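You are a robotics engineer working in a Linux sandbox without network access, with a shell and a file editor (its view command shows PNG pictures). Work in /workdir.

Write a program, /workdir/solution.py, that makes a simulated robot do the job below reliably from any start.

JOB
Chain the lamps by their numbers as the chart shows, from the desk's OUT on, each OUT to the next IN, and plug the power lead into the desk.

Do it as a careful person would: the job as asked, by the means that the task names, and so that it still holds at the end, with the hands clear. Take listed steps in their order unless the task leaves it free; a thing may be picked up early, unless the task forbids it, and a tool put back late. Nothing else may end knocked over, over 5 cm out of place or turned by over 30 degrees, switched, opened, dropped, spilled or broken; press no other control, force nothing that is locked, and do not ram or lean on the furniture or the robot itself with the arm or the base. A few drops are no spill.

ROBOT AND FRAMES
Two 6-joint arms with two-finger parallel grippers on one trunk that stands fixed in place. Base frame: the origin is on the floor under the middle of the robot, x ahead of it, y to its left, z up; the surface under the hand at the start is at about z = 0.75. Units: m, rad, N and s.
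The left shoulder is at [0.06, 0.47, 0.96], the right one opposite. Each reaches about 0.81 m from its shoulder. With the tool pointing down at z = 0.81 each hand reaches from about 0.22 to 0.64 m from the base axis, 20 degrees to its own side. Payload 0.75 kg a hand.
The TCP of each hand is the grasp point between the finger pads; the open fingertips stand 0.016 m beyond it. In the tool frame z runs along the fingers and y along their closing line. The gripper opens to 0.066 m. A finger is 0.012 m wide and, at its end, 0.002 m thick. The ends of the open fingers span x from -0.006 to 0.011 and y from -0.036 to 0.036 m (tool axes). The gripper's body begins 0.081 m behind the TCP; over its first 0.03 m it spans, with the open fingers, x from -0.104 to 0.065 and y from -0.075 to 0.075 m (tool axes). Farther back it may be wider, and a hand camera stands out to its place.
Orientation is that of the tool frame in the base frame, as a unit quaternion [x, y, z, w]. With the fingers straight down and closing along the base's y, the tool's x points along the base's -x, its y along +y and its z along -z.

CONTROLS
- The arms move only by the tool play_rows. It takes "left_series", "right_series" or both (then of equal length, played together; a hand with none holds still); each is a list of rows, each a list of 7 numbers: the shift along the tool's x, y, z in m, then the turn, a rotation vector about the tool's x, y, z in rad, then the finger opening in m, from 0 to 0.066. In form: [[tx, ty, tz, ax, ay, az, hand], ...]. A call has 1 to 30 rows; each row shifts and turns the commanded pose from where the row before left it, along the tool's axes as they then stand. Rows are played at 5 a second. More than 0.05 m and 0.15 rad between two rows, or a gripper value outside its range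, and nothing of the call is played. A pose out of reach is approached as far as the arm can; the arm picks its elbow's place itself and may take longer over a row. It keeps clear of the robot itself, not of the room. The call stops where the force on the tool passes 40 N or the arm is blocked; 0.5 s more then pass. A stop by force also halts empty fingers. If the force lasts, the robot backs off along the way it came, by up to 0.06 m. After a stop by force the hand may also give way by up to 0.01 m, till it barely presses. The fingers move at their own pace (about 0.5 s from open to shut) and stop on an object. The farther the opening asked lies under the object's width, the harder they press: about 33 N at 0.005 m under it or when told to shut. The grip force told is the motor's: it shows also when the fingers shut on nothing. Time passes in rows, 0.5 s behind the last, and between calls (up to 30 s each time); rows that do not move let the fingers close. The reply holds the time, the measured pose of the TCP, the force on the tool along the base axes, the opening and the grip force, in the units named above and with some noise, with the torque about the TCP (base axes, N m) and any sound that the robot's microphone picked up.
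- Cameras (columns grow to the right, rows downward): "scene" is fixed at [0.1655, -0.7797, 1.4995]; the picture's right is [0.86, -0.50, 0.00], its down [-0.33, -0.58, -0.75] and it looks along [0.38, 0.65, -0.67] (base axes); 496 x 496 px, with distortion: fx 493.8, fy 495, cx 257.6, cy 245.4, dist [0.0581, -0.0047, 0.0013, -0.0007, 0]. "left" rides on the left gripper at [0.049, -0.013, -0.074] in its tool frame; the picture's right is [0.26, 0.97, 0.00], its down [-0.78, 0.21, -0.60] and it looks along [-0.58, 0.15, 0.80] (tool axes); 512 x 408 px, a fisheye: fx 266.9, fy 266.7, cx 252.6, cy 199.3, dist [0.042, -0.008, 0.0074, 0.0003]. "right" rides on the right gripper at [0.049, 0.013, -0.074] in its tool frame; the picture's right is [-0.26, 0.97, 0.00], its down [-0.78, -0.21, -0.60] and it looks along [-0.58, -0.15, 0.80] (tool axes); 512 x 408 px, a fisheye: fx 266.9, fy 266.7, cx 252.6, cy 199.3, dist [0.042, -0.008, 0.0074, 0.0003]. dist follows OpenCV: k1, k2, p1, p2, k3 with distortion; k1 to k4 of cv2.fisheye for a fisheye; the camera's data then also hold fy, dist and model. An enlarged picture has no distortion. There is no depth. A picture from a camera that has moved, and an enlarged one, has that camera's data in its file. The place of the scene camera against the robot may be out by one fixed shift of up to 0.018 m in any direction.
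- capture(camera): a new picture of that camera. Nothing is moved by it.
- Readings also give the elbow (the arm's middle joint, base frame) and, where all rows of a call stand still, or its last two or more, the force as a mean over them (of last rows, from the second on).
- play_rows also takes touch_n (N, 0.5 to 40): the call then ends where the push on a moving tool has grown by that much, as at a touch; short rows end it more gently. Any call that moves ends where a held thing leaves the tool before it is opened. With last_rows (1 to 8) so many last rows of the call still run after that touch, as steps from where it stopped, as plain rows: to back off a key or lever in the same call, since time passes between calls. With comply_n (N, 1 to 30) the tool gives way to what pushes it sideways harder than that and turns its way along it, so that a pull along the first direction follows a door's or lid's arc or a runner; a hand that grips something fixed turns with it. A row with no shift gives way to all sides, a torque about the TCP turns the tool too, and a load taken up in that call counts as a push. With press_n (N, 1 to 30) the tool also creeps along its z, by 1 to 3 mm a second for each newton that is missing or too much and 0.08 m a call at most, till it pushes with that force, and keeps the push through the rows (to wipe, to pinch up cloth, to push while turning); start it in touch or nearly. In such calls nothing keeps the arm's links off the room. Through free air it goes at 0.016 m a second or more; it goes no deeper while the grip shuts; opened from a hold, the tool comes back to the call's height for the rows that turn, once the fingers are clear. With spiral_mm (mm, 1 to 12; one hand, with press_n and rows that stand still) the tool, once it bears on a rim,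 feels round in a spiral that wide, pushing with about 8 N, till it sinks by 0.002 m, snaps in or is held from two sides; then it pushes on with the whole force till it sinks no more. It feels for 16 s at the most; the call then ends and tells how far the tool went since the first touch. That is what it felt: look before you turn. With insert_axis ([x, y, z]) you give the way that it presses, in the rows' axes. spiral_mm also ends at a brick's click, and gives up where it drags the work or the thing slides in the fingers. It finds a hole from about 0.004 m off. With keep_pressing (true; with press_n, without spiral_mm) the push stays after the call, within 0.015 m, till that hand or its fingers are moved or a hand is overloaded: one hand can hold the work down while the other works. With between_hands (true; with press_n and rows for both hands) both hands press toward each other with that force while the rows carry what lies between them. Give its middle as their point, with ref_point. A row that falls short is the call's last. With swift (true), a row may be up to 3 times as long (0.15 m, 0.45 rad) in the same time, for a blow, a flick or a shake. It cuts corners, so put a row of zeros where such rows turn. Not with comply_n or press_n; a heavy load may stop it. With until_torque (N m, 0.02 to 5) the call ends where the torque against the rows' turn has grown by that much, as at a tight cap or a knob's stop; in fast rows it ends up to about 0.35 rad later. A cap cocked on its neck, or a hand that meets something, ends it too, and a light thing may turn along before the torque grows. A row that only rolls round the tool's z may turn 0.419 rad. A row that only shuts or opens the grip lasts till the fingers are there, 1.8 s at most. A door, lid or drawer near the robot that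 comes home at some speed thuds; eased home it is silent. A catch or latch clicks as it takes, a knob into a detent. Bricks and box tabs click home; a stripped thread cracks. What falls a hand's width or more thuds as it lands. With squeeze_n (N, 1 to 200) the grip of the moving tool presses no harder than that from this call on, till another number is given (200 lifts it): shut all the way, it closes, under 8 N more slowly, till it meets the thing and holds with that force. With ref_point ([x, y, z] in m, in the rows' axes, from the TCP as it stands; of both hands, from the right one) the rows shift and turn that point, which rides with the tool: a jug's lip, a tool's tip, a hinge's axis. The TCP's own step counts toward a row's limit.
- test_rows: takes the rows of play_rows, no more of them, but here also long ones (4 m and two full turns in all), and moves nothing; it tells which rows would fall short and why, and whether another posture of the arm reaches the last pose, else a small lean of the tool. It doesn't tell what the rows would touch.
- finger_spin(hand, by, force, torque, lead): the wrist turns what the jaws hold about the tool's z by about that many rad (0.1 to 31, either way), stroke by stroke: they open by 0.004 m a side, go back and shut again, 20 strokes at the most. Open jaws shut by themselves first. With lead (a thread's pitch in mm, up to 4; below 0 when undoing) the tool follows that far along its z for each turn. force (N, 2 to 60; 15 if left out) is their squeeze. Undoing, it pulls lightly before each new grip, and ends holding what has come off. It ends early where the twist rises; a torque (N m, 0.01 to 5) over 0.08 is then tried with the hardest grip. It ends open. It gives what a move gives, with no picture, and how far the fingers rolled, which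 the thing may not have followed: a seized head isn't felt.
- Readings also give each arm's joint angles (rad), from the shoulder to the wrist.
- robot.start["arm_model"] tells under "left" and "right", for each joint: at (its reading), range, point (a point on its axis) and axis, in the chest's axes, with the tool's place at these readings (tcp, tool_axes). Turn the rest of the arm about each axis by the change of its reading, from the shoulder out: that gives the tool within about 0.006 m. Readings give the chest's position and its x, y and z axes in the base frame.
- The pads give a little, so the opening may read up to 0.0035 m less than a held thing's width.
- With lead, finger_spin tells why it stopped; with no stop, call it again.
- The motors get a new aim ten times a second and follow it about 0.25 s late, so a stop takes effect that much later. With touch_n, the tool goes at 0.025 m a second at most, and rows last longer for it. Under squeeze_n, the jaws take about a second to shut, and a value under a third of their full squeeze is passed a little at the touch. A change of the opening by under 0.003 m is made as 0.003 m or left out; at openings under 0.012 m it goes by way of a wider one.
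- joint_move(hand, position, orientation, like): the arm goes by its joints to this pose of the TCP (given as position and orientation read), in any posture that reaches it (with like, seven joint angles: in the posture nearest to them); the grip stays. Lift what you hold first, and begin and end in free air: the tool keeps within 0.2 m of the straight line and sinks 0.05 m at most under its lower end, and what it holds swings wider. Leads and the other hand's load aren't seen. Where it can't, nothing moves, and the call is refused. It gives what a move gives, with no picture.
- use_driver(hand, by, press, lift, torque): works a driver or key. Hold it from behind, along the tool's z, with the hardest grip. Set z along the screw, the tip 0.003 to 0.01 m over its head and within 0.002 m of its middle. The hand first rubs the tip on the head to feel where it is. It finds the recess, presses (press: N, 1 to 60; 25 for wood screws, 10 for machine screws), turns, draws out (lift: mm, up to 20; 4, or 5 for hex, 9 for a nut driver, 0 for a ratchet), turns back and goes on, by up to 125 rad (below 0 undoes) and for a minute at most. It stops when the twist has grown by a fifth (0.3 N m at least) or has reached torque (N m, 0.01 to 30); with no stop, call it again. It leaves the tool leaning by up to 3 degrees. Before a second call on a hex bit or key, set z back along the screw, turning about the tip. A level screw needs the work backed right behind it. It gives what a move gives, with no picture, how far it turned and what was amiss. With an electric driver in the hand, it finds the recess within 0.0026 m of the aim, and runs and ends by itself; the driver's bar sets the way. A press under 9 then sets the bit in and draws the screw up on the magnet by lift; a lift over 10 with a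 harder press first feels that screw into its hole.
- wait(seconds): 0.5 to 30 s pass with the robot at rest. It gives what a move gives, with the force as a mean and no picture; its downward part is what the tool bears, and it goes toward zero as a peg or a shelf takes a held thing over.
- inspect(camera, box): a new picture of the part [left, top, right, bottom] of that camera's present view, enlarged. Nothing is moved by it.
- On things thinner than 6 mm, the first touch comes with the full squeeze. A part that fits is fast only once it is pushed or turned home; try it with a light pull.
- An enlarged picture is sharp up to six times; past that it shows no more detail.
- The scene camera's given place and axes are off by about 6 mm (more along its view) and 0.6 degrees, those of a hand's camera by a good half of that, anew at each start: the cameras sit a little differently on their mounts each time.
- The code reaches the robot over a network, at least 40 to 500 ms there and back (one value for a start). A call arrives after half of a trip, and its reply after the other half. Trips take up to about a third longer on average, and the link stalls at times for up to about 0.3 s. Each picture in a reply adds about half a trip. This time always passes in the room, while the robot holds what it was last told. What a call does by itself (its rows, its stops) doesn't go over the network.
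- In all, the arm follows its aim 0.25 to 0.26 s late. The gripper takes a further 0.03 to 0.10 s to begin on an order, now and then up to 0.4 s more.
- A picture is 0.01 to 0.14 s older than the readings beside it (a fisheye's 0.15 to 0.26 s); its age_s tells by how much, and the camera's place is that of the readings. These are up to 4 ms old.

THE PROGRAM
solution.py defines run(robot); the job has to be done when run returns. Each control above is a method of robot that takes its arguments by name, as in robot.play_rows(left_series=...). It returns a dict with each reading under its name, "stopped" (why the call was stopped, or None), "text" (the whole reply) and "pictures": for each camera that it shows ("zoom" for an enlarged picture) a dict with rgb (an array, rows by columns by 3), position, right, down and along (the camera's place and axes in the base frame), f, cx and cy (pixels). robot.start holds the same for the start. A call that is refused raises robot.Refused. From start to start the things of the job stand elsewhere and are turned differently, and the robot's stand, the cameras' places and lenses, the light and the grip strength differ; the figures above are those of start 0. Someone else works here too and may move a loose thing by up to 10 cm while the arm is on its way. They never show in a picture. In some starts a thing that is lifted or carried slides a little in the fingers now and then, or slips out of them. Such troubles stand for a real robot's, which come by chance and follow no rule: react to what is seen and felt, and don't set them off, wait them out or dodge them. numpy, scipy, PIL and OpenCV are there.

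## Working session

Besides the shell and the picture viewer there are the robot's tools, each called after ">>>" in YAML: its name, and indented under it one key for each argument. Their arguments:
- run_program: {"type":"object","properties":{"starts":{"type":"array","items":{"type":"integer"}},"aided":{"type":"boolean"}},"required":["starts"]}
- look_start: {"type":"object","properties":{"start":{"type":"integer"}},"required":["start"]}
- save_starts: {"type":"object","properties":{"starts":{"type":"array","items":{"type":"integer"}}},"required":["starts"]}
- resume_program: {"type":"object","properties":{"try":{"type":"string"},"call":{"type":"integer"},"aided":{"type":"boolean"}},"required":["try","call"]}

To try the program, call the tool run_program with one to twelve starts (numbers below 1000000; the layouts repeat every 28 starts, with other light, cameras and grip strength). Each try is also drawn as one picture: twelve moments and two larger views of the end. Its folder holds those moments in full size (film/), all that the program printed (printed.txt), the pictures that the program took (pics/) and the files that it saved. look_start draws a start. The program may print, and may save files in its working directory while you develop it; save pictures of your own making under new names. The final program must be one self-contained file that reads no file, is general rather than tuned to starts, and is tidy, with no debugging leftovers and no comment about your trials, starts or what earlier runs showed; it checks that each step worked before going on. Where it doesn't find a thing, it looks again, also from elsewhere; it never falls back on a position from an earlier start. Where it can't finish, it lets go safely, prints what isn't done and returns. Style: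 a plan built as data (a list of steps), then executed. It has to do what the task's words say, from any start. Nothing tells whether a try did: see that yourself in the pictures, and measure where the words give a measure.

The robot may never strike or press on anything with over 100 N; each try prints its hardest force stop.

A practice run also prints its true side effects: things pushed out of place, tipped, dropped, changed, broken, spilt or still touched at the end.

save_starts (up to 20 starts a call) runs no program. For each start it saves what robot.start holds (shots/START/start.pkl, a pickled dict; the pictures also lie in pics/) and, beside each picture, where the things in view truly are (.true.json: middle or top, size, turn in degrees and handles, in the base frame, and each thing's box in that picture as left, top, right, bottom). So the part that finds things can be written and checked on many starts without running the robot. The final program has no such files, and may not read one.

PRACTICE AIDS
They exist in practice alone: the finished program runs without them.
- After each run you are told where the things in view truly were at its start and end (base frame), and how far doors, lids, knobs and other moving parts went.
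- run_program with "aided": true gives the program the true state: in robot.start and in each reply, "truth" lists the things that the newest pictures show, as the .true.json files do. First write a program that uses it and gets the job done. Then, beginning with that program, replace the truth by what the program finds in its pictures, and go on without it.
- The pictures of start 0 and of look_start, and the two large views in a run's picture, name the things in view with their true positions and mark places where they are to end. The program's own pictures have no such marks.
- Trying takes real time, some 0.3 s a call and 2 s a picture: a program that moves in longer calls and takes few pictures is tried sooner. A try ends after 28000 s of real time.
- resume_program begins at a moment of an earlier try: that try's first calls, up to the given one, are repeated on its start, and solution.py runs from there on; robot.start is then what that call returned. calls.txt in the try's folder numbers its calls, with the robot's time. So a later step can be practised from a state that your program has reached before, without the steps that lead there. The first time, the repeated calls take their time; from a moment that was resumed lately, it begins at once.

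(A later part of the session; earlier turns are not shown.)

```bash
cd /workdir && cat src/b_hand.py
```

```text
# ---------------------------------------------------------------- a hand and its arm

MOVING_JOINTS = [0, 1, 3, 4, 5, 6]
FINGER_END = 16 * MM
FINGER_SPAN = (-1.1 * MM, 9.2 * MM)     # along the tool's x, at the finger's end
FINGER_TAPER = (-0.19, 0.23, 0.34)      # growth ahead, behind and outward, up from its end
FINGER_SPLAY = 0.1                      # how its inner face draws back, up from its end
GRIPPER_HULL = np.vstack([corners((-23, -75, -111), (23, 75, -81)),        # the fingers' rail
                          corners((-104, -25, -125), (-60, 25, -108)),     # the bracket ahead
                          corners((35, -28, -95), (65, 28, -62))]) * MM    # the camera
# How far a joint's aim may lie from the joint before friction lets it move: middle, half width.
SLACK_MIDDLE = np.array([0.0, -8.0, 3.8, -2.0, -3.0, 0.0]) * 1e-3
SLACK_HALF = np.array([2.5, 14.3, 7.3, 2.5, 3.5, 2.0]) * 1e-3
JOINT_STIFFNESS = np.array([65.0, 250.0, 350.0, 48.0, 150.0, 15.0])     # N m a radian


def finger_outline(opening):
    (ahead, behind), (lead, trail, flare) = FINGER_SPAN, FINGER_TAPER
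    parts = []
    for side in (1, -1):
        front = np.array([ahead, side * opening / 2, FINGER_END])
        back = np.array([behind, side * opening / 2, FINGER_END])
        parts += [segment(front, back, -Z, 6, 0.6),
                  segment(front, front + np.array([lead, 0, -1]) * 24 * MM, side * Y, 8),
                  segment(back, back + np.array([trail, side * flare, -1]) * 24 * MM, -X, 8)]
    return np.vstack(parts)


def finger_body(opening, side, length, margin):
    """Corners of a finger's sections from its end up, grown by a margin."""
    (ahead, behind), (lead, trail, flare) = FINGER_SPAN, FINGER_TAPER
    sections = []
    for up in np.linspace(0, length, 6):
        low = (ahead + lead * up - margin, opening / 2 + FINGER_SPLAY * up - margin,
               FINGER_END - up)
        high = (behind + trail * up + margin, opening / 2 + flare * up + margin,
                FINGER_END - up + margin)
        sections.append(corners(low, high) * (1, side, 1))
    return np.vstack(sections)


class Hand:
    """One arm. Its methods take and give true poses, as far as it has learnt them."""

    def __init__(self, robot, name):
        self.robot, self.name = robot, name
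        self.side = 1 if name == "left" else -1
        start, model = robot.start, robot.start["arm_model"][name]
        chest = frame(start["chest position"], np.array(start["chest axes"]).T)
        self.rest = np.array(model["at"])[MOVING_JOINTS]
        self.limits = np.array(model["range"])[MOVING_JOINTS].T
        self.pivots = place(chest, np.array(model["point"])[MOVING_JOINTS])
        self.axes = unit_vector(np.array(model["axis"])[MOVING_JOINTS]) @ chest[:3, :3].T
        axes = Rotation.from_matrix(np.array(model["tool_axes"]).T).as_matrix()
        self.rest_pose = chest @ frame(model["tcp"], axes)
        self.camera_view = View(start["pictures"][name])
        self.given_mount = inverse(self.rest_pose) @ self.camera_view.pose
        self.mount = self.given_mount
        self.errors = np.zeros(15)      # joint offsets, tool offset, shift of the arm's foot
        self.aim = self.rest_pose       # the commanded pose
        self.drift = np.zeros(3)        # what a slow approach has learnt to add to the aim
        self.opening = WIDE_OPEN
        self.heard_snap = False
        self.note(start)

    # -- kinematics

    def chain(self, joints):
        """The tool's pose as the motors tell it, and its Jacobian."""
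        pose, axes, pivots = np.eye(4), [], []
        for axis, pivot, angle in zip(self.axes, self.pivots, joints - self.rest):
            axes.append(pose[:3, :3] @ axis)
            pivots.append(place(pose, pivot))
            rotation = turn(axis * angle)
            pose = pose @ frame(pivot - rotation @ pivot, rotation)
        pose = pose @ self.rest_pose
        return pose, np.vstack([np.cross(axes, pose[:3, 3] - pivots).T, np.transpose(axes)])

    def solve(self, pose, joints):
        """Joint angles near the given ones at which the motors tell this pose."""
        for _ in range(40):
            reached, jacobian = self.chain(joints)
            miss = (between(reached, pose).reshape(2, 3) @ reached[:3, :3].T).ravel()
            if np.abs(miss).max() < 1e-5:
                break
            change = np.linalg.solve(jacobian.T @ jacobian + 1e-5 * np.eye(6), jacobian.T @ miss)
            joints = joints + change / max(1.0, np.abs(change).max() / 0.3)
        return joints

    def true_pose(self, joints, errors=None):
        errors = self.errors if errors is None else errors
        return shifted(self.chain(joints + errors[:6])[0] @ motion(errors[6:12]), errors[12:])

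    def true_joints(self, pose, joints):
        bare = shifted(pose, -self.errors[12:]) @ inverse(motion(self.errors[6:12]))
        return self.solve(bare, joints + self.errors[:6]) - self.errors[:6]

    @property
    def pose(self):
        return self.true_pose(self.joints)

    def ease(self, pose):
        """How well the arm works at a pose: 1 freely, 0 stretched or with its wrist straight."""
        ahead, aside = pose[:2, 3] - self.pivots[0, :2]
        swing = -self.side * np.arctan2(aside, ahead)
        joints = self.true_joints(pose, np.array([swing, 0.3, 1.6, 0.0, 0.8, swing]))
        if np.abs(between(self.true_pose(joints), pose)).max() > MM:
            return -1.0
        elbow, roll, bend = joints[2:5]
        to_limits = np.min([joints - self.limits[0], self.limits[1] - joints])
        return min(1.0, (elbow - 0.4) / 0.7, (bend - 0.15) / 0.3, (1.5 - abs(roll)) / 0.4,
                   to_limits / 0.25)

    def note(self, reply):
        """Take in the readings of a reply."""
        rotation = Rotation.from_quat(reply[f"{self.name}_orientation"]).as_matrix()
        self.joints = self.solve(frame(reply[f"{self.name}_position"], rotation),
                                 np.array(reply[f"{self.name}_joint angles"])[MOVING_JOINTS])
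        self.gap = reply[f"{self.name}_finger_gap"]
        self.force = np.array(reply[f"{self.name}_contact_force"])
        self.heard_snap |= "snap" in str(reply.get("heard"))

    # -- moving

    def rows_to(self, aims, pace):
        """Rows that lead the aim along straight lines through these poses."""
        rows = []
        for aim in aims:
            whole = between(self.aim, aim)
            count = int(max(1, np.ceil(np.linalg.norm(whole[:3]) / pace),
                            np.ceil(np.linalg.norm(whole[3:]) / 0.12)))
            rows += [[*(turn(-whole[3:] * index / count) @ whole[:3] / count),
                      *(whole[3:] / count), self.opening] for index in range(count)]
            self.aim = aim
        return rows

    def play(self, rows):
        """Play rows; tells why they fell short or were stopped, or None."""
        for first in range(0, len(rows), 30):
            series = [[float(value) for value in row] for row in rows[first:first + 30]]
            reply = self.robot.play_rows(**{f"{self.name}_series": series})
            self.note(reply)
            if reply["stopped"] or "out of reach" in reply["text"]:
                self.aim = self.chain(self.joints)[0]
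                return reply["stopped"] or "out of reach"
        return None

    @staticmethod
    def lead(goal, start):
        """Joint aims that bring the joints from start to goal against their friction."""
        return goal + SLACK_MIDDLE + SLACK_HALF * np.tanh((goal - start) / 1.2e-3)

    def move(self, *poses, pace=0.04):
        """Go through the poses along straight lines."""
        aims, joints, last = [], self.joints, self.pose
        for pose in poses:
            whole = between(last, pose)
            for share in np.linspace(0.2, 1, 5):
                before, joints = joints, self.true_joints(last @ motion(whole * share), joints)
            aims.append(self.chain(self.lead(joints, before))[0])
            last = pose
        self.drift = np.zeros(3)
        stopped = self.play(self.rows_to(aims, pace))
        if stopped:
            raise Failure(f"the {self.name} arm didn't arrive ({stopped})")

    def aim_for(self, pose, force=None, point=None):
        """The aim at which the tool rests at a pose, pushing with a force at a point."""
        goal = self.true_joints(pose, self.joints)
        if force is None:
            return shifted(self.chain(self.lead(goal, self.joints))[0], self.drift)
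        start = self.true_joints(shifted(pose, -0.01 * unit_vector(force)), goal)
        torques = self.chain(goal)[1].T @ np.r_[force, np.cross(point - pose[:3, 3], force)]
        return shifted(self.chain(self.lead(goal, start) + torques / JOINT_STIFFNESS)[0], self.drift)

    def glide(self, pose, learn=0.0):
        """A slow, short step; a share of what it misses by is added to the next ones."""
        stopped = self.play(self.rows_to([self.aim_for(pose)], 6 * MM))
        if stopped:
            raise Failure(f"the {self.name} arm didn't arrive ({stopped})")
        self.drift = self.drift + learn * np.clip(pose[:3, 3] - self.pose[:3, 3], -8 * MM, 8 * MM)

    def relax(self):
        """Stop pushing, without moving."""
        self.play(self.rows_to([self.chain(self.joints + SLACK_MIDDLE)[0]], 10 * MM))

    def grip(self, opening):
        self.opening = opening
        self.play([[0, 0, 0, 0, 0, 0, opening]])

    # -- seeing

    def look(self, point=None, half=110):
        """A whole picture, or an enlarged one of the part round a point."""
        if point is None:
            view = View(self.robot.capture(camera=self.name)["pictures"][self.name])
        else:
            self.camera_view.pose = self.pose @ self.mount
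            middle = np.clip(self.camera_view.project(point), half, self.camera_view.size - half)
            box = [int(value) for value in (*(middle - half), *(middle + half))]
            view = View(self.robot.inspect(camera=self.name, box=box)["pictures"]["zoom"])
        self.joints = view.joints = self.solve(view.pose @ inverse(self.given_mount), self.joints)
        self.locate(view)
        view.blocked = self.finger_mask(view, 1) | self.finger_mask(view, -1)
        return view

    def finger_mask(self, view, side):
        return view.outline(place(view.tool, finger_body(self.gap, side, 70 * MM, 0.7 * MM)))

    def locate(self, view):
        view.tool = self.true_pose(view.joints)
        view.pose = view.tool @ self.mount

    def find_fingers(self):
        """Measure where the camera truly sits against the fingers; tells whether it worked."""
        view = self.look(place(self.pose, (4 * MM, 0, 8 * MM)), half=135)
        view.blocked[:] = 0
        image, edges = 1.5 * np.minimum(view.rgb.max(axis=2), 110), finger_outline(self.gap)
        shifts = lattice(8, 8, 12) @ view.tool[:3, :3].T
        rough = best_shift(view, image, view.tool, edges, shifts, depth=MM)[0]
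        fit = fit_outline(view, image, rough, lambda _: edges, [3 * MM] * 3 + [0.2 * DEG] * 3,
                          (1.5, 1, 0.6), prior=view.tool)
        if fit.share > 0.7:
            self.mount = inverse(fit.pose) @ view.pose
        return fit.share > 0.7
```

```bash
cd /workdir && cat src/c_rig.py
```

```text
# ---------------------------------------------------------------- the lamps and the desk
# A unit's frame stands on the bench under the middle of its front, x pointing into it.

LAMP_COUNT = 5
SOCKET_HEIGHT = 23.6 * MM
LABEL_CENTRE = np.array([19.3 * MM, 0, 50.9 * MM])
LABEL_HALF = (14.05 * MM, 18.05 * MM)
# Boxes round a unit's foot and head, and round a plug that sits in a socket.
UNIT_BLOCKS = np.array([[[0, -64, 0], [120, 64, 52]], [[33, -50, 0], [120, 50, 135]]]) * MM
PLUGGED_BLOCK = np.array([[-44, -8.5, -8], [0, 8.5, 8]]) * MM
DIGIT_SHAPES = """
    .........  .........  .........  .........  .........
    ...+#+...  ...+++...  ...+++...  ....+++..  ..+++++..
    ..+###...  ..#####..  ..#####..  ....###..  .+####+..
    ..+###...  .+#+.##+.  .+#+.##..  ...+###..  .+#+.....
    ...+##...  .....##..  .....##..  ...#+##..  .+#+++...
    ....##...  ....+##..  ...+##+..  ..#+.##..  .+#####..
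    ....##...  ...+##...  ....+##..  .+#..##..  .....+#+.
    ....##...  ..+#+....  .....+#+.  .##+###+.  ......#+.
    ....##...  ..##.....  .+#+.+#+.  ..+++##+.  .+#+.+#..
    ..#####+.  .+#####..  ..####+..  .....#+..  ..+###+..
    .........  .........  .........  .........  .........
    .........  .........  .........  .........  .........
""".split()
DIGITS = np.array([[".+#".index(cell) for cell in "".join(DIGIT_SHAPES[digit::LAMP_COUNT])]
                   for digit in range(LAMP_COUNT)])
DIGITS = unit_vector(DIGITS - DIGITS.mean(axis=1, keepdims=True))


@dataclass(eq=False)
class Socket:
    unit: "Unit" = field(repr=False)
    offset: float
    round: bool = False
    lead: str = None        # colour of the plug that sits in it

    @property
    def centre(self):
        return np.array([0, self.offset, SOCKET_HEIGHT])

    @property
    def pose(self):
        return self.unit.pose @ frame(self.centre)

    def outline(self, count=5):
        plate = rectangle(self.centre, Y * 13.05 * MM, Z * 10 * MM, count=count)
        if self.lead:
            return plate
        if not self.round:
            return np.vstack([plate, rectangle(self.centre, Y * 6.5 * MM, Z * 4.5 * MM, -1, count)])
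        angles = np.linspace(0, 2 * np.pi, 3 * count, endpoint=False)[:, None]
        out = Y * np.cos(angles) + Z * np.sin(angles)
        hole = np.c_[self.centre + out * 3.25 * MM, np.cross(X, out), -out, 0 * angles]
        return np.vstack([plate, hole])


class Unit:
    """A lamp or the desk."""

    def __init__(self, pose, is_desk=False, dc_side=1):
        self.pose, self.is_desk = pose, is_desk
        half = 35 * MM if is_desk else 28 * MM
        self.sockets = [Socket(self, side * half, is_desk and side == dc_side) for side in (1, -1)]
        self.digit_scores = np.zeros(LAMP_COUNT)
        self.lettering = np.zeros(2)

    def outline(self, _=None):
        parts = [socket.outline(8 if socket.lead else 5) for socket in self.sockets]
        if not self.is_desk:
            parts.append(rectangle(LABEL_CENTRE, X * LABEL_HALF[0], Y * LABEL_HALF[1]))
        return np.vstack(parts)

    def fit(self, view, search):
        """The unit's outline fitted within some millimetres of its place, or None."""
        edges = self.outline()
        rough = best_shift(view, view.grey, self.pose, edges, lattice(search, search, 0))[0]
        fit = fit_outline(view, view.grey, rough, self.outline, [3 * MM] * 3 + [DEG, DEG, 3 * DEG],
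                          (2.5, 1.5, 1, 0.8))
        return fit if fit.share > 0.7 and fit.agreeing.sum() >= 24 else None


def label_places(view):
    """Middles of the yellow number labels: yellow patches with print on them, amid black."""
    red, green, blue = view.rgb.transpose(2, 0, 1)
    yellow = (red > 60) & (green > 0.65 * red) & (green < 1.15 * red) & (blue < 0.55 * green)
    places = []
    for contour in cv2.findContours(yellow.astype(np.uint8), cv2.RETR_EXTERNAL,
                                    cv2.CHAIN_APPROX_NONE)[0]:
        hull = cv2.convexHull(contour)
        if cv2.contourArea(hull) < 60 or not view.shows(hull[:, 0].astype(float)).all():
            continue
        points = view.on_level(hull[:, 0], BENCH + LABEL_CENTRE[2])
        middle, sides, _ = cv2.minAreaRect((points[:, :2] / MM).astype(np.float32))
        patch = cv2.fillConvexPoly(np.zeros(yellow.shape, np.uint8), hull, 1)
        rim = cv2.dilate(patch, np.ones((9, 9))) > cv2.dilate(patch, np.ones((5, 5)))
        amid_black = np.median(view.rgb[rim][:, 1]) < 0.55 * np.median(green[patch > 0])
        if 18 < min(sides) < 42 and 26 < max(sides) < 58 and amid_black:
            places.append(np.r_[np.array(middle) * MM, BENCH + LABEL_CENTRE[2]])
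    return places


def label_print(view, pose):
    """The print on a lamp's label, upright, 12 by 9 cells, with mean 0 and length 1."""
    down, right = np.meshgrid(np.linspace(12, -12, 48), np.linspace(9, -9, 36), indexing="ij")
    pixels = view.project(place(pose, LABEL_CENTRE + np.dstack([down, right, 0 * down]) * MM))
    if not view.shows(pixels).all():
        return None
    ink = -cv2.resize(sample(view.rgb[..., 0], pixels), (9, 12), interpolation=cv2.INTER_AREA)
    return unit_vector((ink - ink.mean()).ravel())


class Rig:
    """The row of lamps with the desk, and the calibration of both arms against it."""

    ERROR_SPREAD = np.r_[[1.5 * DEG] * 3, [3 * DEG] * 3, [3 * MM] * 3, [0.7 * DEG] * 3, [3 * MM] * 3]
    PICTURE_SPREAD = np.r_[[0.5 * MM] * 3, [0.15 * DEG] * 3]

    def __init__(self, hands):
        self.hands = hands
        self.units = []
        self.sightings = []

    @property
    def front(self):
        """The x of the row's foremost face."""
        return min(unit.pose[0, 3] for unit in self.units)

    @property
    def lamps(self):
        return [unit for unit in self.units if not unit.is_desk]

    @property
    def desk(self):
        return next((unit for unit in self.units if unit.is_desk), None)

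    @property
    def sockets(self):
        return [socket for unit in self.units for socket in unit.sockets]

    def numbered_lamps(self):
        """The lamps in the order of their numbers."""
        lamps = self.lamps
        rows = linear_sum_assignment(np.array([lamp.digit_scores for lamp in lamps]).T, True)[1]
        return [lamps[row] for row in rows]

    def clearance(self, tool, opening):
        """How far the gripper at this pose stays from the units and the plugs in them."""
        fingers = [finger_body(opening, side, 50 * MM, 0) for side in (1, -1)]
        points = place(tool, np.vstack([*fingers, GRIPPER_HULL]))
        blocks = [(unit.pose, block) for unit in self.units for block in UNIT_BLOCKS]
        blocks += [(socket.pose, PLUGGED_BLOCK) for socket in self.sockets if socket.lead]
        gaps = []
        for pose, (low, high) in blocks:
            local = place(inverse(pose), points)
            gaps.append(np.maximum(low - local, local - high).max(axis=1).min())
        return min(gaps)

    def record(self, hand, view, fits):
        """Keep what a picture told of some units, and adjust the whole to it."""
        seen = [(unit, inverse(view.pose) @ fit.pose, fit.weights / 2, fit.target / 2)
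                for unit, fit in fits]
        self.sightings.append((hand, view.joints, seen))
        self.adjust()
        hand.locate(view)

    def adjust(self):
        """Least squares over the arms' errors and the units' places, by all sightings."""
        size = 15 * len(self.hands) + 3 * len(self.units)
        for _ in range(3):
            normal, pull = np.eye(size) * 1e-3, np.zeros(size)
            for index, hand in enumerate(self.hands):
                own = np.arange(15) + 15 * index
                normal[own, own] += self.ERROR_SPREAD ** -2
                pull[own] -= hand.errors * self.ERROR_SPREAD ** -2
            for sighting in self.sightings:
                rows, wanted = self.equations(*sighting, size)
                normal += rows.T @ rows
                pull += rows.T @ wanted
            change = np.linalg.solve(normal, pull)
            for index, hand in enumerate(self.hands):
                hand.errors = hand.errors + change[15 * index:15 * index + 15]
            for unit, (x, y, yaw) in zip(self.units, change[15 * len(self.hands):].reshape(-1, 3)):
                unit.pose = unit.pose @ motion(np.array([x, y, 0, 0, 0, yaw]))

    def equations(self, hand, joints, seen, size):
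        """Whitened rows that one picture adds to the adjustment."""
        tool = hand.true_pose(joints)
        effect = np.column_stack([between(tool, hand.true_pose(joints, hand.errors + change))
                                  for change in np.eye(15) * 1e-5]) / 1e-5
        rows, loose, wanted = np.zeros((6 * len(seen), size)), [], []
        for index, (unit, measured, weights, target) in enumerate(seen):
            local = inverse(unit.pose) @ tool
            rotation, origin = local[:3, :3], local[:3, 3]
            carried = -weights @ np.block([[rotation, np.cross(origin, rotation.T).T],
                                           [np.zeros((3, 3)), rotation]])
            own = 15 * self.hands.index(hand)
            its = 15 * len(self.hands) + 3 * self.units.index(unit)
            rows[6 * index:6 * index + 6, own:own + 15] = carried @ effect
            rows[6 * index:6 * index + 6, its:its + 3] = weights[:, [0, 1, 5]]
            loose.append(carried * self.PICTURE_SPREAD)
            wanted.append(target - weights @ between(tool @ hand.mount @ measured, unit.pose))
        loose = np.vstack(loose)
        whiten = np.linalg.inv(np.linalg.cholesky(np.eye(len(loose)) + loose @ loose.T))
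        return whiten @ rows, whiten @ np.concatenate(wanted)

    def sight_lamps(self, hand, view):
        """Find the lamps of a near picture by their labels; gives how many it showed."""
        fits = []
        for centre in label_places(view):
            if np.linalg.norm(centre - view.eye) > 0.27:
                continue
            lamp, pose = Unit(None), level(centre - LABEL_CENTRE)
            edges, spread = lamp.outline(), [20 * MM] * 3 + [4 * DEG] * 3
            label = edges[-20:]
            pose = fit_outline(view, view.rgb[..., 0], pose, lambda _: label, spread, (5, 3, 2)).pose
            shifts = lattice(0, 6, 6)
            rough = best_shift(view, view.grey, pose, edges[:-20], shifts)[0]
            rough = fit_outline(view, view.grey, rough, lambda _: edges[:-20], spread, (2, 1.5)).pose
            fit = fit_outline(view, view.grey, rough, lamp.outline, spread, (3, 2, 1.5, 1, 1),
                              prior=level(pose[:3, 3]))
            if fit.share < 0.8 or fit.visible.mean() < 0.8:
                continue
            known = [unit for unit in self.units
                     if abs(unit.pose[1, 3] - fit.pose[1, 3]) < 55 * MM and not unit.is_desk]
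            if known:
                lamp = known[0]
            else:
                lamp.pose = level((*fit.pose[:2, 3], BENCH))
                self.units.append(lamp)
            fits.append((lamp, fit))
            self.read(view, lamp, fit.pose)
        if fits:
            self.record(hand, view, fits)
        return len(fits)

    @staticmethod
    def read(view, lamp, pose):
        """Add up the evidence for a lamp's number and for which socket has the wider word."""
        weight = (0.15 / np.linalg.norm(pose[:3, 3] - view.eye)) ** 2
        printed = label_print(view, pose)
        if printed is not None:
            lamp.digit_scores += weight * (DIGITS @ printed)
        flanks = np.array(list(product([0], np.r_[-15:-9, 10:16], np.arange(14, 22)))) * MM
        for index, socket in enumerate(lamp.sockets):
            pixels = view.project(place(pose, socket.centre + flanks))
            lamp.lettering[index] += weight * sample(view.grey, pixels).mean()

    def sight_desk(self, hand, view):
        """Look for the desk's pair of sockets beside the lamps; tells whether it is there."""
        lamps_y = np.array([unit.pose[1, 3] for unit in self.units])
        along = np.arange(-0.15, 0.15, 1.5 * MM) + view.eye[1]
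        along = along[np.abs(along[:, None] - lamps_y).min(axis=1) > 0.1]
        if not len(along):
            return False
        shifts = np.array(list(product(np.arange(-25, 40, 1.5) * MM, along, [0])))
        found = []
        for dc_side in (1, -1):
            desk = Unit(None, True, dc_side)
            pose, score = best_shift(view, view.grey, level((self.front, 0, BENCH)),
                                     desk.outline()[::2], shifts)
            found.append((score, pose, desk))
        _, pose, desk = max(found, key=lambda entry: entry[0])
        fit = fit_outline(view, view.grey, pose, desk.outline, [4 * MM] * 3 + [1.5 * DEG] * 3,
                          (2, 1.5, 1, 1))
        if fit.share < 0.8 or fit.visible.mean() < 0.8:
            return False
        desk.pose = level((*fit.pose[:2, 3], BENCH))
        self.units.append(desk)
        self.record(hand, view, [(desk, fit)])
        return True

    def sight_again(self, hand, view):
        """Use the known units that a picture shows clearly to refine the calibration."""
        fits = [(unit, unit.fit(view, 5)) for unit in self.units
                if np.linalg.norm(unit.pose[:3, 3] - view.eye) < 0.3]
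        fits = [(unit, fit) for unit, fit in fits if fit and fit.share > 0.8]
        if fits:
            self.record(hand, view, fits)
```

```bash
cd /workdir && cat src/d_plugs.py src/e_dock.py
```

```text
# ---------------------------------------------------------------- plugs
# A plug's frame sits in the middle of its body's front, x pointing along its tip.

POWER = "black"
HUES = {"yellow": (56, 13), "orange": (29, 12), "red": (1, 14), "blue": (215, 22)}
LEAD_COLOURS = (*HUES, "white")
BENCH_COLOUR = np.array([101.0, 140.0, 122.0])
MAP_CELL = 2 * MM


def box(back, front, width, height):
    """Low and high corner of a box round the x axis, from millimetres."""
    return np.array([[back, -width / 2, -height / 2], [front, width / 2, height / 2]]) * MM


BODY = box(-31.5, 0, 17, 15.2)
BOOT = box(-44, -31, 11, 11)
LEAD_TIP = box(0, 11, 11.9, 8)
POWER_TIP = box(0, 9, 4, 4)


def balanced(view):
    """The picture, scaled so that the bench has its usual colour."""
    red, green, blue = view.rgb.transpose(2, 0, 1)
    bench = (green > 1.17 * red) & (green > 1.02 * blue) & (blue > 0.97 * red) & (green > 45)
    if bench.mean() < 0.02:
        return view.rgb
    usual = np.median(view.rgb[bench], axis=0)
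    tint = BENCH_COLOUR / usual * usual[1] / BENCH_COLOUR[1]
    lit = np.percentile(green[bench], 70) / 1.05
    return (view.rgb * tint * BENCH_COLOUR[1] / lit).astype(np.float32)


def colour_masks(view, leeway=1.0):
    """For each colour of lead, and for the bench, the pixels that have it."""
    smooth = cv2.GaussianBlur(balanced(view), (0, 0), 0.7)
    hue, saturation, value = cv2.cvtColor(smooth / 255, cv2.COLOR_RGB2HSV).transpose(2, 0, 1)

    def near(middle, half):
        return np.abs((hue - middle + 180) % 360 - 180) < half

    masks = {colour: near(middle, half * leeway) & (saturation > 0.43 / leeway) & (value > 0.2)
             for colour, (middle, half) in HUES.items()}
    masks["bench"] = near(150, 35) & (saturation > 0.16) & (value > 0.17)
    masks["white"] = (saturation < 0.22) & (value > 0.52 / leeway ** 0.5) & ~masks["bench"]
    masks[POWER] = (value < 0.36 * leeway ** 0.5) & (saturation < 0.3) & ~masks["bench"] | (value < 0.14)
    return masks


def colour_strength(view, colour):
    """An image that is high on things of this colour and low on the bench."""
    red, green, blue = balanced(view).transpose(2, 0, 1)
    total = red + green + blue + 100
    if colour == POWER:
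        return -green
    if colour == "white":
        return 0.7 * red + 400 * (red - green) / total
    if colour == "blue":
        return 400 * (blue - 0.6 * green - 0.4 * red) / total
    if colour == "yellow":
        return 300 * (red - blue) / total
    return 300 * (red - 0.5 * green - 0.5 * blue) / total


def silhouette(eye, low, high, rounding=0.0, count=6):
    """Outline of a box with rounded edges, as seen from a point of its own frame."""
    low, high = np.array(low) + rounding, np.array(high) - rounding
    parts = []
    for along in range(3):
        first, second = (along + 1) % 3, (along + 2) % 3
        for signs in product((-1, 1), repeat=2):
            start = low.copy()
            start[[first, second]] = np.where(np.array(signs) > 0, high[[first, second]],
                                              low[[first, second]])
            facing = (eye - start)[[first, second]] * signs > 0
            if facing[0] != facing[1]:
                axis = np.eye(3)[along]
                out = unit_vector(np.cross(axis, eye - start))
                out *= np.sign(out[[first, second]] @ signs)
                start += out * rounding
                parts.append(segment(start, start + axis * (high - low), out,
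                                     count * (2 if along == 0 else 1), 0.85))
    return np.vstack(parts)


@dataclass(eq=False)
class Plug:
    colour: str
    pose: np.ndarray
    quality: float = 0.0

    @property
    def tip(self):
        return POWER_TIP if self.colour == POWER else LEAD_TIP

    @property
    def middle(self):
        return place(self.pose, BODY.mean(axis=0))

    @property
    def lying(self):
        """The pose that the plug has if it lies flat where it was seen."""
        return level(self.pose[:3, 3], heading(self.pose))

    def outline(self, view, pose, with_tip=False, any_change=False):
        eye = place(inverse(pose), view.eye)
        body = silhouette(eye, *BODY, 1.7 * MM, 10)
        body = body[~pierces(eye, body[:, :3], *BOOT)]
        body[:, 9] = any_change
        if not with_tip:
            return body
        tip = silhouette(eye, *self.tip, count=10)
        tip[:, 9] = 1
        return np.vstack([body, tip[~pierces(eye, tip[:, :3], *BODY)]])

    def refine(self, view, spread, reaches, prior=None, **outline):
        """Fit the plug's outline to a picture."""
        fit = fit_outline(view, colour_strength(view, self.colour), self.pose,
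                          lambda pose: self.outline(view, pose, **outline), spread, reaches,
                          prior, least=2.5)
        self.pose, self.quality = fit.pose, fit.share

    def follow(self, view, search, spread, with_tip=False):
        """Find the plug again within some millimetres along its axes; tells whether it is there."""
        self.pose = rough = best_shift(view, colour_strength(view, self.colour), self.pose,
                                       self.outline(view, self.pose),
                                       lattice(*search) @ self.pose[:3, :3].T, depth=MM)[0]
        self.refine(view, spread, (2.5, 1.5))
        self.refine(view, spread, (1, 0.6, 0.4), rough, with_tip=with_tip, any_change=True)
        return self.quality > 0.5 and self.coloured_share(view) > 0.5

    def coloured_share(self, view):
        """How much of the body's visible part has about the plug's colour."""
        body = view.outline(place(self.pose, corners(BODY[0] + 2 * MM, BODY[1] - 2 * MM)))
        visible = (body > 0) & (view.blocked == 0)
        return colour_masks(view, 2.0)[self.colour][visible].mean() if visible.any() else 0.0

    def hide(self, view):
        """Mark the part of a picture that the plug covers."""
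        for part in (BODY, self.tip):
            grown = corners(part[0] - 0.5 * MM, part[1] + 0.5 * MM)
            view.blocked |= view.outline(place(self.pose, grown))


def plug_patterns(tip, yaw):
    """Filters for a plug seen from above: its body, what stands round it, and its tip."""
    offsets = np.arange(-20, 21) * MAP_CELL
    x, y = np.meshgrid(offsets, offsets, indexing="ij")
    ahead = x * np.cos(yaw) + y * np.sin(yaw)
    aside = np.abs(y * np.cos(yaw) - x * np.sin(yaw))
    end, side = -BODY[0, 0] / 2, BODY[1, 1]

    def patch(back, front, inner, outer):
        inside = (ahead > back) & (ahead < front) & (aside >= inner) & (aside < outer)
        return inside.astype(np.float32) / max(inside.sum(), 1)

    body = patch(-end + MM, end - MM, 0, side - MM)
    around = (0.4 * patch(-end - 20 * MM, -end - 4 * MM, 0, 2.5 * MM)
              - 0.3 * patch(-end - 14 * MM, -end - 4 * MM, 6 * MM, side + 2 * MM)
              - 0.5 * patch(-end, end, side + 3 * MM, side + 7 * MM)
              - 0.2 * patch(end + 4 * MM, end + 11 * MM, 0, side)
              - 0.3 * patch(end + 16 * MM, end + 23 * MM, 0, 5 * MM))
    return body, around, patch(end + 3 * MM, end + 9 * MM, 0, tip[1, 1])


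def find_plugs(view, colours, front):
    """The plugs of these colours that lie on the bench before the row's front."""
    xs = np.arange(view.eye[0] - 0.16, front, MAP_CELL)
    ys = np.arange(view.eye[1] - 0.26, view.eye[1] + 0.26, MAP_CELL)
    ground = np.stack(np.meshgrid(xs, ys, [BENCH + 9 * MM], indexing="ij"), axis=-1)[:, :, 0]
    pixels = view.project(ground)
    shown = view.shows(pixels).astype(np.float32)
    masks = colour_masks(view)
    covered = (1 - sample(masks["bench"].astype(np.float32), pixels)) * shown
    yaws = np.arange(-180, 180, 10) * DEG
    plugs = []
    for colour in colours:
        own = sample(masks[colour].astype(np.float32), pixels) * shown
        if cv2.blur(own, (5, 5)).max() < 0.8:
            continue
        scores = []
        for yaw in yaws:
            body, around, tip = plug_patterns(Plug(colour, None).tip, yaw)
            filled = cv2.filter2D(own, -1, body, borderType=cv2.BORDER_CONSTANT)
            scores.append((filled + cv2.filter2D(own, -1, around, borderType=cv2.BORDER_CONSTANT)
                           + 0.2 * cv2.filter2D(covered, -1, tip, borderType=cv2.BORDER_CONSTANT))
                          * (filled > 0.65))
        best, which = np.max(scores, axis=0), np.argmax(scores, axis=0)
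        for _ in range(3):
            cell = np.unravel_index(best.argmax(), best.shape)
            if best[cell] < 0.7:
                break
            middle = level((*ground[cell][:2], BENCH + BODY[1, 2]), yaws[which[cell]])
            plug = Plug(colour, middle @ frame(-BODY.mean(axis=0)))
            plug.refine(view, np.r_[5 * MM, 5 * MM, MM, 2 * DEG, 2 * DEG, 10 * DEG], (4, 2.5, 1.5))
            beyond = view.project(place(middle, lattice(6, 6, 0, step=2) + X * 38 * MM))
            if plug.quality > 0.3 and sample(masks[colour].astype(np.float32), beyond).mean() < 0.7:
                plugs.append(plug)
            local = np.abs(place(inverse(middle), ground))
            best[(local[..., 0] < 25 * MM) & (local[..., 1] < 13 * MM)] = 0
    return plugs

# ---------------------------------------------------------------- holding a plug and pushing it home

GRASP_OPENING = 34 * MM
HELD_GAPS = (14.8 * MM, 17.5 * MM)      # what the fingers read when shut on a plug's sides
STAND_OFF = 30 * MM
LONGEST_LAG = 74 * MM                   # the arm counts as blocked when its aim leads by more
PUSHES = (8, 10, 12, 14, 16, 19, 22, 25, 28)
NUDGES = np.array([(0, 0), (0, 0), (0, 0.8), (0, -0.8), (0.8, 0), (-0.8, 0)]) * MM


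def grasp_pose(tilt):
    """The tool's pose in the frame of a plug that it holds by the sides."""
    end = np.array([-17, 0, -5.2 + 5.15 * np.sin(tilt)]) * MM
    return pointing(end, tilt) @ frame((-np.mean(FINGER_SPAN), 0, -FINGER_END))


class Hold:
    """A plug in a hand."""

    def __init__(self, hand, plug):
        self.hand, self.plug = hand, plug
        self.seat = inverse(hand.pose) @ plug.pose      # the plug's pose in the tool's frame

    def tool_for(self, plug_pose):
        return plug_pose @ inverse(self.seat)

    def check(self):
        if not HELD_GAPS[0] < self.hand.gap < HELD_GAPS[1]:
            raise Failure(f"the fingers don't hold the {self.plug.colour} plug by its sides")

    def look(self, with_tip=True):
        """Measure how the plug sits in the fingers; gives the picture with the plug masked."""
        self.check()
        view = self.hand.look(place(self.hand.pose @ self.seat, -X * 2 * MM), half=95)
        fingers = view.blocked
        view.blocked = self.hand.finger_mask(view, np.sign(self.hand.mount[1, 3]))
        self.plug.pose = view.tool @ self.seat
        spread = np.r_[1.5 * MM, MM, 1.5 * MM, 1.5 * DEG, 3 * DEG, 1.5 * DEG]
        if not self.plug.follow(view, (6, 1, 1), spread, with_tip):
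            raise Failure(f"the {self.plug.colour} plug isn't seen in the fingers")
        self.seat = inverse(view.tool) @ self.plug.pose
        view.blocked = fingers
        self.plug.hide(view)
        return view


class Docking:
    """Leads a held plug into a socket, by pictures that show both."""

    def __init__(self, hold, socket):
        self.hold, self.hand, self.socket = hold, hold.hand, socket
        self.mouth = socket.pose
        self.length = hold.plug.tip[1, 0]

    @property
    def tip(self):
        """Where the plug's tip is, from the middle of the socket's mouth."""
        return place(inverse(self.mouth) @ self.hand.pose @ self.hold.seat, X * self.length)

    def tool_at(self, depth, across=(0, 0)):
        return self.hold.tool_for(self.mouth @ frame((depth - self.length, *across)))

    def observe(self, search=3, with_tip=True):
        """Measure the plug and the socket anew; tells whether the socket was seen."""
        view = self.hold.look(with_tip)
        edges = self.socket.outline(10)
        edges[:, :3] -= self.socket.centre
        rough = best_shift(view, view.grey, self.mouth, edges,
                           lattice(search, search, 0, step=0.5), depth=0.7 * MM)[0]
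        spread = np.r_[3 * MM, 3 * MM, MM if search < 5 else 2 * MM, [0.3 * DEG] * 3]
        fit = fit_outline(view, view.grey, rough, lambda _: edges, spread, (1, 0.6, 0.5))
        seen = fit.share > 0.6 and fit.agreeing.sum() >= 12
        if seen:
            self.mouth = frame(fit.pose[:3, 3], self.mouth[:3, :3])
        return seen

    def press(self, depth, across, force):
        """Lean on the plug; past the arm's longest lag the socket takes some force sideways."""
        pose = self.tool_at(depth, across)
        point = place(self.mouth, (depth - 4 * MM, *across))
        for share in np.arange(0, 0.71, 0.05):
            push = force * (self.mouth[:3, 0] - share * self.hand.side * self.mouth[:3, 1])
            aim = self.hand.aim_for(pose, push, point)
            if np.linalg.norm(between(self.hand.chain(self.hand.joints)[0], aim)[:3]) < LONGEST_LAG:
                break
        return self.hand.play(self.hand.rows_to([aim], 6 * MM))

    def line_up(self, across):
        """Bring the tip close before the mouth, each joint moving the way it will go on."""
        for depth, learn in ((-15, 0.9), (-10, 0.6)):
            self.hand.glide(self.tool_at(depth * MM, across), learn)
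        for depth in (-6, -4.5, -3.5, -3.5):
            self.hand.glide(self.tool_at(depth * MM, across), 0.5)
            self.observe()
            if np.abs(self.tip[1:] - across).max() < MM:
                break

    def enter(self, across):
        """Press lightly; tells whether the tip seems to have gone into the mouth."""
        self.hand.glide(self.tool_at(-MM, across))
        for depth, force in ((1, 2), (2, 5)):
            self.press(depth * MM, across, force)
        self.observe(search=4, with_tip=False)
        return self.tip[0] > -2 * MM and np.abs(self.tip[1:]).max() < 2 * MM

    def push_home(self):
        """Push harder and harder; tells whether the plug clicked. The unit may slide meanwhile."""
        for force in PUSHES:
            stopped = self.press(self.tip[0] + 2 * MM, self.tip[1:], force)
            if self.hand.heard_snap or stopped:
                break
        self.hand.relax()
        depth = self.length if self.hand.heard_snap else np.clip(self.tip[0], 0, self.length / 2)
        self.mouth = self.mouth @ frame((self.tip[0] - depth, self.tip[1], 0))
        self.socket.unit.pose[:2, 3] += (self.mouth - self.socket.pose)[:2, 3]
        return self.hand.heard_snap

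    def draw_back(self):
        """Take the tip straight out of the mouth and back to where the whole socket shows."""
        for _ in range(3):
            if self.tip[0] > -2 * MM:
                self.press(self.tip[0] - 4 * MM, self.tip[1:], -3)
        self.hand.glide(self.tool_at(-STAND_OFF))

    def run(self):
        self.hand.heard_snap = False
        for across in NUDGES:
            if not self.observe(search=14):
                raise Failure("the socket isn't seen past the plug")
            self.line_up(across)
            if self.enter(across) and self.push_home():
                return
            self.draw_back()
        raise Failure("the plug didn't click into the socket")
```

```bash
cd /workdir && cat src/f_job.py
```

```text
# ---------------------------------------------------------------- the job

TILTS = np.array([15, 10, 20, 25, 5, 30, 35]) * DEG     # the most wanted first
TRAVEL_HEIGHT = 0.83
ATTEMPTS = 6


@dataclass
class Step:
    """Put a plug of some colour into a socket."""
    title: str
    socket: Socket
    colour: str
    side: int = 0       # of two loose plugs: 1 for the left one, -1 for the right one


def easiest(options, ease):
    """The first option that is easy, or else the least hard one, with its ease."""
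    best = (None, -np.inf)
    for option in options:
        value = ease(option)
        if value > best[1]:
            best = (option, value)
        if value >= 1:
            break
    return best


class Job:
    def __init__(self, robot):
        self.hands = [Hand(robot, "left"), Hand(robot, "right")]
        self.rig = Rig(self.hands)
        self.working = None     # the hand that is over the bench
        self.last_seen = {}     # for each colour, the y at which its loose plugs were seen

    # -- getting about

    def travel(self, hand, pose, pace=0.04):
        """Go to a pose, clear of all that lies on the bench, with the other hand out of the way."""
        if self.working not in (None, hand):
            self.park(self.working)
        self.working = hand
        ends = [shifted(end, Z * (TRAVEL_HEIGHT - end[2, 3]))
                for end in (hand.pose, pose) if end[2, 3] < TRAVEL_HEIGHT]
        hand.move(*ends, pose, pace=pace)

    def park(self, hand):
        self.working = None
        self.travel(hand, pointing((0.30, 0.40 * hand.side, 1.0), 0))
        self.working = None

    def hand_at(self, y):
        return self.hands[0] if y > 0 else self.hands[1]

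    def view_from(self, hand, position, tilt):
        """A whole picture from about this place, as far as the arm takes it with ease."""
        options = [pointing(position + Y * hand.side * aside, tilt + lean * DEG)
                   for aside in (0, 0.04, 0.08, 0.12) for lean in (0, -10, 10, -20)]
        hand.opening = WIDE_OPEN
        self.travel(hand, easiest(options, lambda pose: hand.ease(pose) + 0.3)[0])
        return hand.look()

    # -- finding the lamps and the desk

    def find_fingers(self, hand):
        for x, y in ((0.27, 0.16), (0.25, 0.30), (0.30, 0.08), (0.22, 0.22)):
            self.travel(hand, pointing((x, y * hand.side, 0.95), 0))
            if hand.find_fingers():
                return
        raise Failure(f"the {hand.name} camera doesn't show its fingers")

    def find_row(self, hand):
        """About how far ahead the lamps' fronts stand."""
        if self.rig.units:
            return self.rig.front
        for x, y in ((0.36, 0.12), (0.36, 0.32), (0.42, 0.10), (0.30, 0.10)):
            view = self.view_from(hand, np.array([x, y * hand.side, 1.02]), 30 * DEG)
            labels = label_places(view)
            if labels:
                return np.median(labels, axis=0)[0] - LABEL_CENTRE[0]
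        raise Failure("no lamp is seen")

    def scan_row(self, hand, back, height, first):
        """Pass along the hand's half of the row till nothing more is to be found there."""
        front = self.find_row(hand)
        for y in hand.side * np.arange(first, 0.62, 0.11):
            view = self.view_from(hand, np.array([front - back, y, height]), 30 * DEG)
            self.rig.sight_lamps(hand, view)
            if self.rig.lamps and not self.rig.desk:
                self.rig.sight_desk(hand, view)
            outermost = max((unit.pose[1, 3] * hand.side for unit in self.rig.units), default=0)
            if y * hand.side > outermost + (0.05 if self.rig.desk else 0.2):
                break

    def survey(self):
        for hand in self.hands:
            self.park(hand)
        for back, height, first in ((0.07, 0.89, 0.03), (0.085, 0.90, 0.08), (0.055, 0.91, 0.05)):
            for hand in self.hands:
                if hand.mount is hand.given_mount:
                    self.find_fingers(hand)
                self.scan_row(hand, back, height, first)
            if len(self.rig.lamps) == LAMP_COUNT and self.rig.desk:
                return
        raise Failure(f"{len(self.rig.lamps)} lamps and {'a' if self.rig.desk else 'no'} desk are seen")

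    # -- finding plugs

    def overlook(self, y, colours, back, calibrate=False):
        """The loose plugs of some colours that a look from above shows round this y."""
        hand = self.hand_at(y)
        view = self.view_from(hand, np.array([self.rig.front - back, y, 0.92]), 0)
        if calibrate:
            self.rig.sight_again(hand, view)
        self.hide_plugged(view)
        return view, find_plugs(view, colours, self.rig.front)

    def hide_plugged(self, view):
        for socket in self.rig.sockets:
            if socket.lead:
                Plug(socket.lead, socket.pose).hide(view)

    def sweep(self):
        """The y's from which the bench before the whole row is overlooked."""
        ys = [socket.pose[1, 3] for socket in self.rig.sockets]
        return np.linspace(min(ys) + 0.04, max(ys) + 0.02, 6)

    def find_leads(self):
        """Note where each lead lies."""
        found = {}
        for back in (0.11, 0.17):
            for y in self.sweep():
                for plug in self.overlook(y, LEAD_COLOURS, back, calibrate=True)[1]:
                    if plug.quality > 0.6:
                        found.setdefault(plug.colour, []).append(plug.pose[1, 3])
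            if len(found) >= LAMP_COUNT:
                self.last_seen = {colour: np.median(ys) for colour, ys in found.items()}
                return
        raise Failure(f"only {len(found)} leads are seen")

    def find_plug(self, step):
        """The plug for a step, and the picture that showed it."""
        first = self.last_seen.get(step.colour, step.socket.pose[1, 3])
        around = sorted(self.sweep(), key=lambda y: abs(y - first))
        for y, back in [(first, 0.11)] + [(y, back) for back in (0.16, 0.08) for y in around]:
            view, plugs = self.overlook(y, [step.colour], back)
            plugs = [plug for plug in plugs if plug.quality > 0.6] or plugs
            if plugs:
                self.last_seen[step.colour] = np.mean([plug.pose[1, 3] for plug in plugs])
                return max(plugs, key=lambda plug: step.side * plug.pose[1, 3] + 0.01 * plug.quality), view
        raise Failure(f"no loose {step.colour} plug is seen")

    # -- taking and putting down

    def grasp_ease(self, hand, tilt, plug_pose):
        tool = plug_pose @ grasp_pose(tilt)
        if self.rig.clearance(tool, GRASP_OPENING) < 2 * MM:
            return -1.0
        return hand.ease(tool) + 0.2

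    def dock_ease(self, hand, tilt, socket):
        return min(hand.ease(socket.pose @ frame(-X * back) @ grasp_pose(tilt))
                   for back in (0, STAND_OFF + 10 * MM))

    def pick_up(self, hand, tilt, plug):
        hand.opening = GRASP_OPENING
        self.travel(hand, plug.lying @ frame((-12 * MM, 0, 30 * MM)) @ grasp_pose(tilt))
        spread = np.r_[3 * MM, 3 * MM, 1.5 * MM, 2 * DEG, 2 * DEG, 6 * DEG]
        if not plug.follow(hand.look(plug.middle, half=100), (12, 12, 0), spread):
            raise Failure(f"the {plug.colour} plug isn't where it was seen")
        for height, learn in ((17, 0.9), (8, 0.6), (0, 0)):
            hand.glide(shifted(plug.lying @ grasp_pose(tilt), Z * height * MM), learn)
        if not plug.follow(hand.look(plug.middle, half=90), (4, 4, 0), spread):
            raise Failure(f"the {plug.colour} plug isn't between the fingers")
        hand.grip(0.0)
        hold = Hold(hand, plug)
        hold.seat[1, 3] = 0
        hold.check()
        hand.move(shifted(hand.pose, Z * 25 * MM), pace=0.015)
        hold.look()
        return hold

    def let_go(self, hand):
        """Open the fingers without a jerk and take them up and back."""
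        hand.relax()
        hand.grip(max(30 * MM, hand.opening))
        hand.move(shifted(hand.pose, (-8 * MM, 0, 40 * MM)), pace=0.015)

    def put_down(self, hold, spot):
        hand = hold.hand
        self.travel(hand, hold.tool_for(shifted(spot, Z * 15 * MM)), pace=0.025)
        for height, learn in ((7, 0.8), (1, 0)):
            hand.glide(hold.tool_for(shifted(spot, Z * height * MM)), learn)
        self.let_go(hand)
        self.last_seen[hold.plug.colour] = spot[1, 3]

    def staging_spot(self, view, plug, carrier, tilt, socket):
        """A free place on the bench from which the plug can be brought into the socket."""
        bench = colour_masks(view)["bench"].astype(np.float32)
        room = lattice(36, 24, 0, step=4) - X * 14 * MM
        spots = []
        for x, y in product(self.rig.front - np.arange(0.05, 0.16, 0.02),
                            socket.pose[1, 3] + np.arange(-0.12, 0.121, 0.02)):
            spot = level((x, y, BENCH + BODY[1, 2]))
            pixels = view.project(place(spot, room - Z * BODY[1, 2]))
            free = np.where(view.shows(pixels), sample(bench, pixels), 0.7).mean()
            spots.append((np.linalg.norm(spot[:3, 3] - plug.pose[:3, 3]) - 2 * free, spot))

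        def ease(spot):
            onward = easiest(product(self.hands, TILTS), lambda way: min(
                self.dock_ease(*way, socket), self.grasp_ease(*way, spot)))[1]
            return min(self.grasp_ease(carrier, tilt, spot), onward) + 0.5

        return easiest([spot for _, spot in sorted(spots, key=lambda entry: entry[0])[:40]], ease)[0]

    # -- one step

    def connect(self, step):
        """One attempt at a step; tells whether the plug was pushed home."""
        plug, view = self.find_plug(step)
        ways = list(product(self.hands, TILTS))
        docking = {way: self.dock_ease(*way, step.socket) for way in ways}
        way, ease = easiest(ways, lambda way: min(docking[way], self.grasp_ease(*way, plug.lying)))
        if ease < min(0.5, max(docking.values()) - 0.1):
            way, ease = easiest(ways, lambda way: self.grasp_ease(*way, plug.lying))
            if ease < 0.2:
                raise Failure(f"the {plug.colour} plug is out of reach")
            spot = self.staging_spot(view, plug, *way, step.socket)
            self.put_down(self.pick_up(*way, plug), spot)
            return False
        hand, origin = way[0], plug.lying
        hold = self.pick_up(*way, plug)
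        try:
            docking = Docking(hold, step.socket)
            self.travel(hand, docking.tool_at(-STAND_OFF - 15 * MM, (0, 10 * MM)), pace=0.025)
            hand.glide(docking.tool_at(-STAND_OFF))
            docking.run()
        except Failure:
            if hand.gap > 5 * MM:
                hand.glide(shifted(hand.pose, -X * 20 * MM))
                self.put_down(hold, origin)
            raise
        step.socket.lead = plug.colour
        self.let_go(hand)
        return True

    def is_home(self, step):
        """Whether a picture shows the step's plug right in its socket."""
        socket, unit = step.socket, step.socket.unit
        hand = self.hand_at(socket.pose[1, 3])
        options = [pointing(place(socket.pose, (-back, 0, 0.06)), tilt)
                   for back in (0.02, 0.04) for tilt in TILTS]
        hand.opening = WIDE_OPEN
        self.travel(hand, easiest(options, lambda pose: hand.ease(pose) + 0.4)[0])
        view = hand.look(place(socket.pose, (0, -socket.offset / 2, 5 * MM)), half=110)
        plug = Plug(step.colour, socket.pose)
        if not plug.follow(view, (10, 8, 0), np.r_[3 * MM, 3 * MM, 2 * MM, 2 * DEG, 2 * DEG, 3 * DEG]):
            return False
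        plug.hide(view)
        fit = unit.fit(view, 10)
        if fit is None:
            return False
        unit.pose = level((*fit.pose[:2, 3], BENCH), heading(fit.pose))
        self.home_miss = between(fit.pose @ frame(socket.centre), plug.pose)
        return abs(self.home_miss[0]) < 4 * MM

    def carry_out(self, step):
        for _ in range(ATTEMPTS):
            try:
                if self.connect(step):
                    if self.is_home(step):
                        return
                    return
            except Failure as failure:
                print(f"{step.title}: {failure}")
                self.let_go(self.working)
        raise Failure(f"{step.title} couldn't be plugged")

    def make_plan(self):
        """The steps in the chart's order, each link with the lead that lies nearest to it."""
        desk = self.rig.desk
        chain = [("the desk's OUT", next(socket for socket in desk.sockets if not socket.round))]
        for number, lamp in enumerate(self.rig.numbered_lamps(), 1):
            inlet, outlet = (lamp.sockets[index] for index in np.argsort(lamp.lettering))
            chain += [(f"lamp {number}'s IN", inlet), (f"lamp {number}'s OUT", outlet)]
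        links = list(zip(chain[0::2], chain[1::2]))
        middles = np.array([(start[1].pose[1, 3] + end[1].pose[1, 3]) / 2 for start, end in links])
        colours = list(self.last_seen)
        apart = middles[:, None] - np.array([self.last_seen[colour] for colour in colours])
        plan = []
        for (start, end), lead in zip(links, linear_sum_assignment(apart ** 2)[1]):
            side = int(np.sign(start[1].pose[1, 3] - end[1].pose[1, 3]))
            plan += [Step(*start, colours[lead], side), Step(*end, colours[lead])]
        power = next(socket for socket in desk.sockets if socket.round)
        return plan + [Step("the desk's power socket", power, POWER)]


def run(robot):
    job, plan = Job(robot), []
    try:
        job.survey()
        job.find_leads()
        plan = job.make_plan()
        for step in plan:
            job.carry_out(step)
    except Failure as failure:
        undone = [step.title for step in plan if not step.socket.lead] if plan else ["all sockets"]
        print(f"Stopped: {failure}. Not plugged: {', '.join(undone)}.")
    for hand in job.hands:
        job.park(hand)
```

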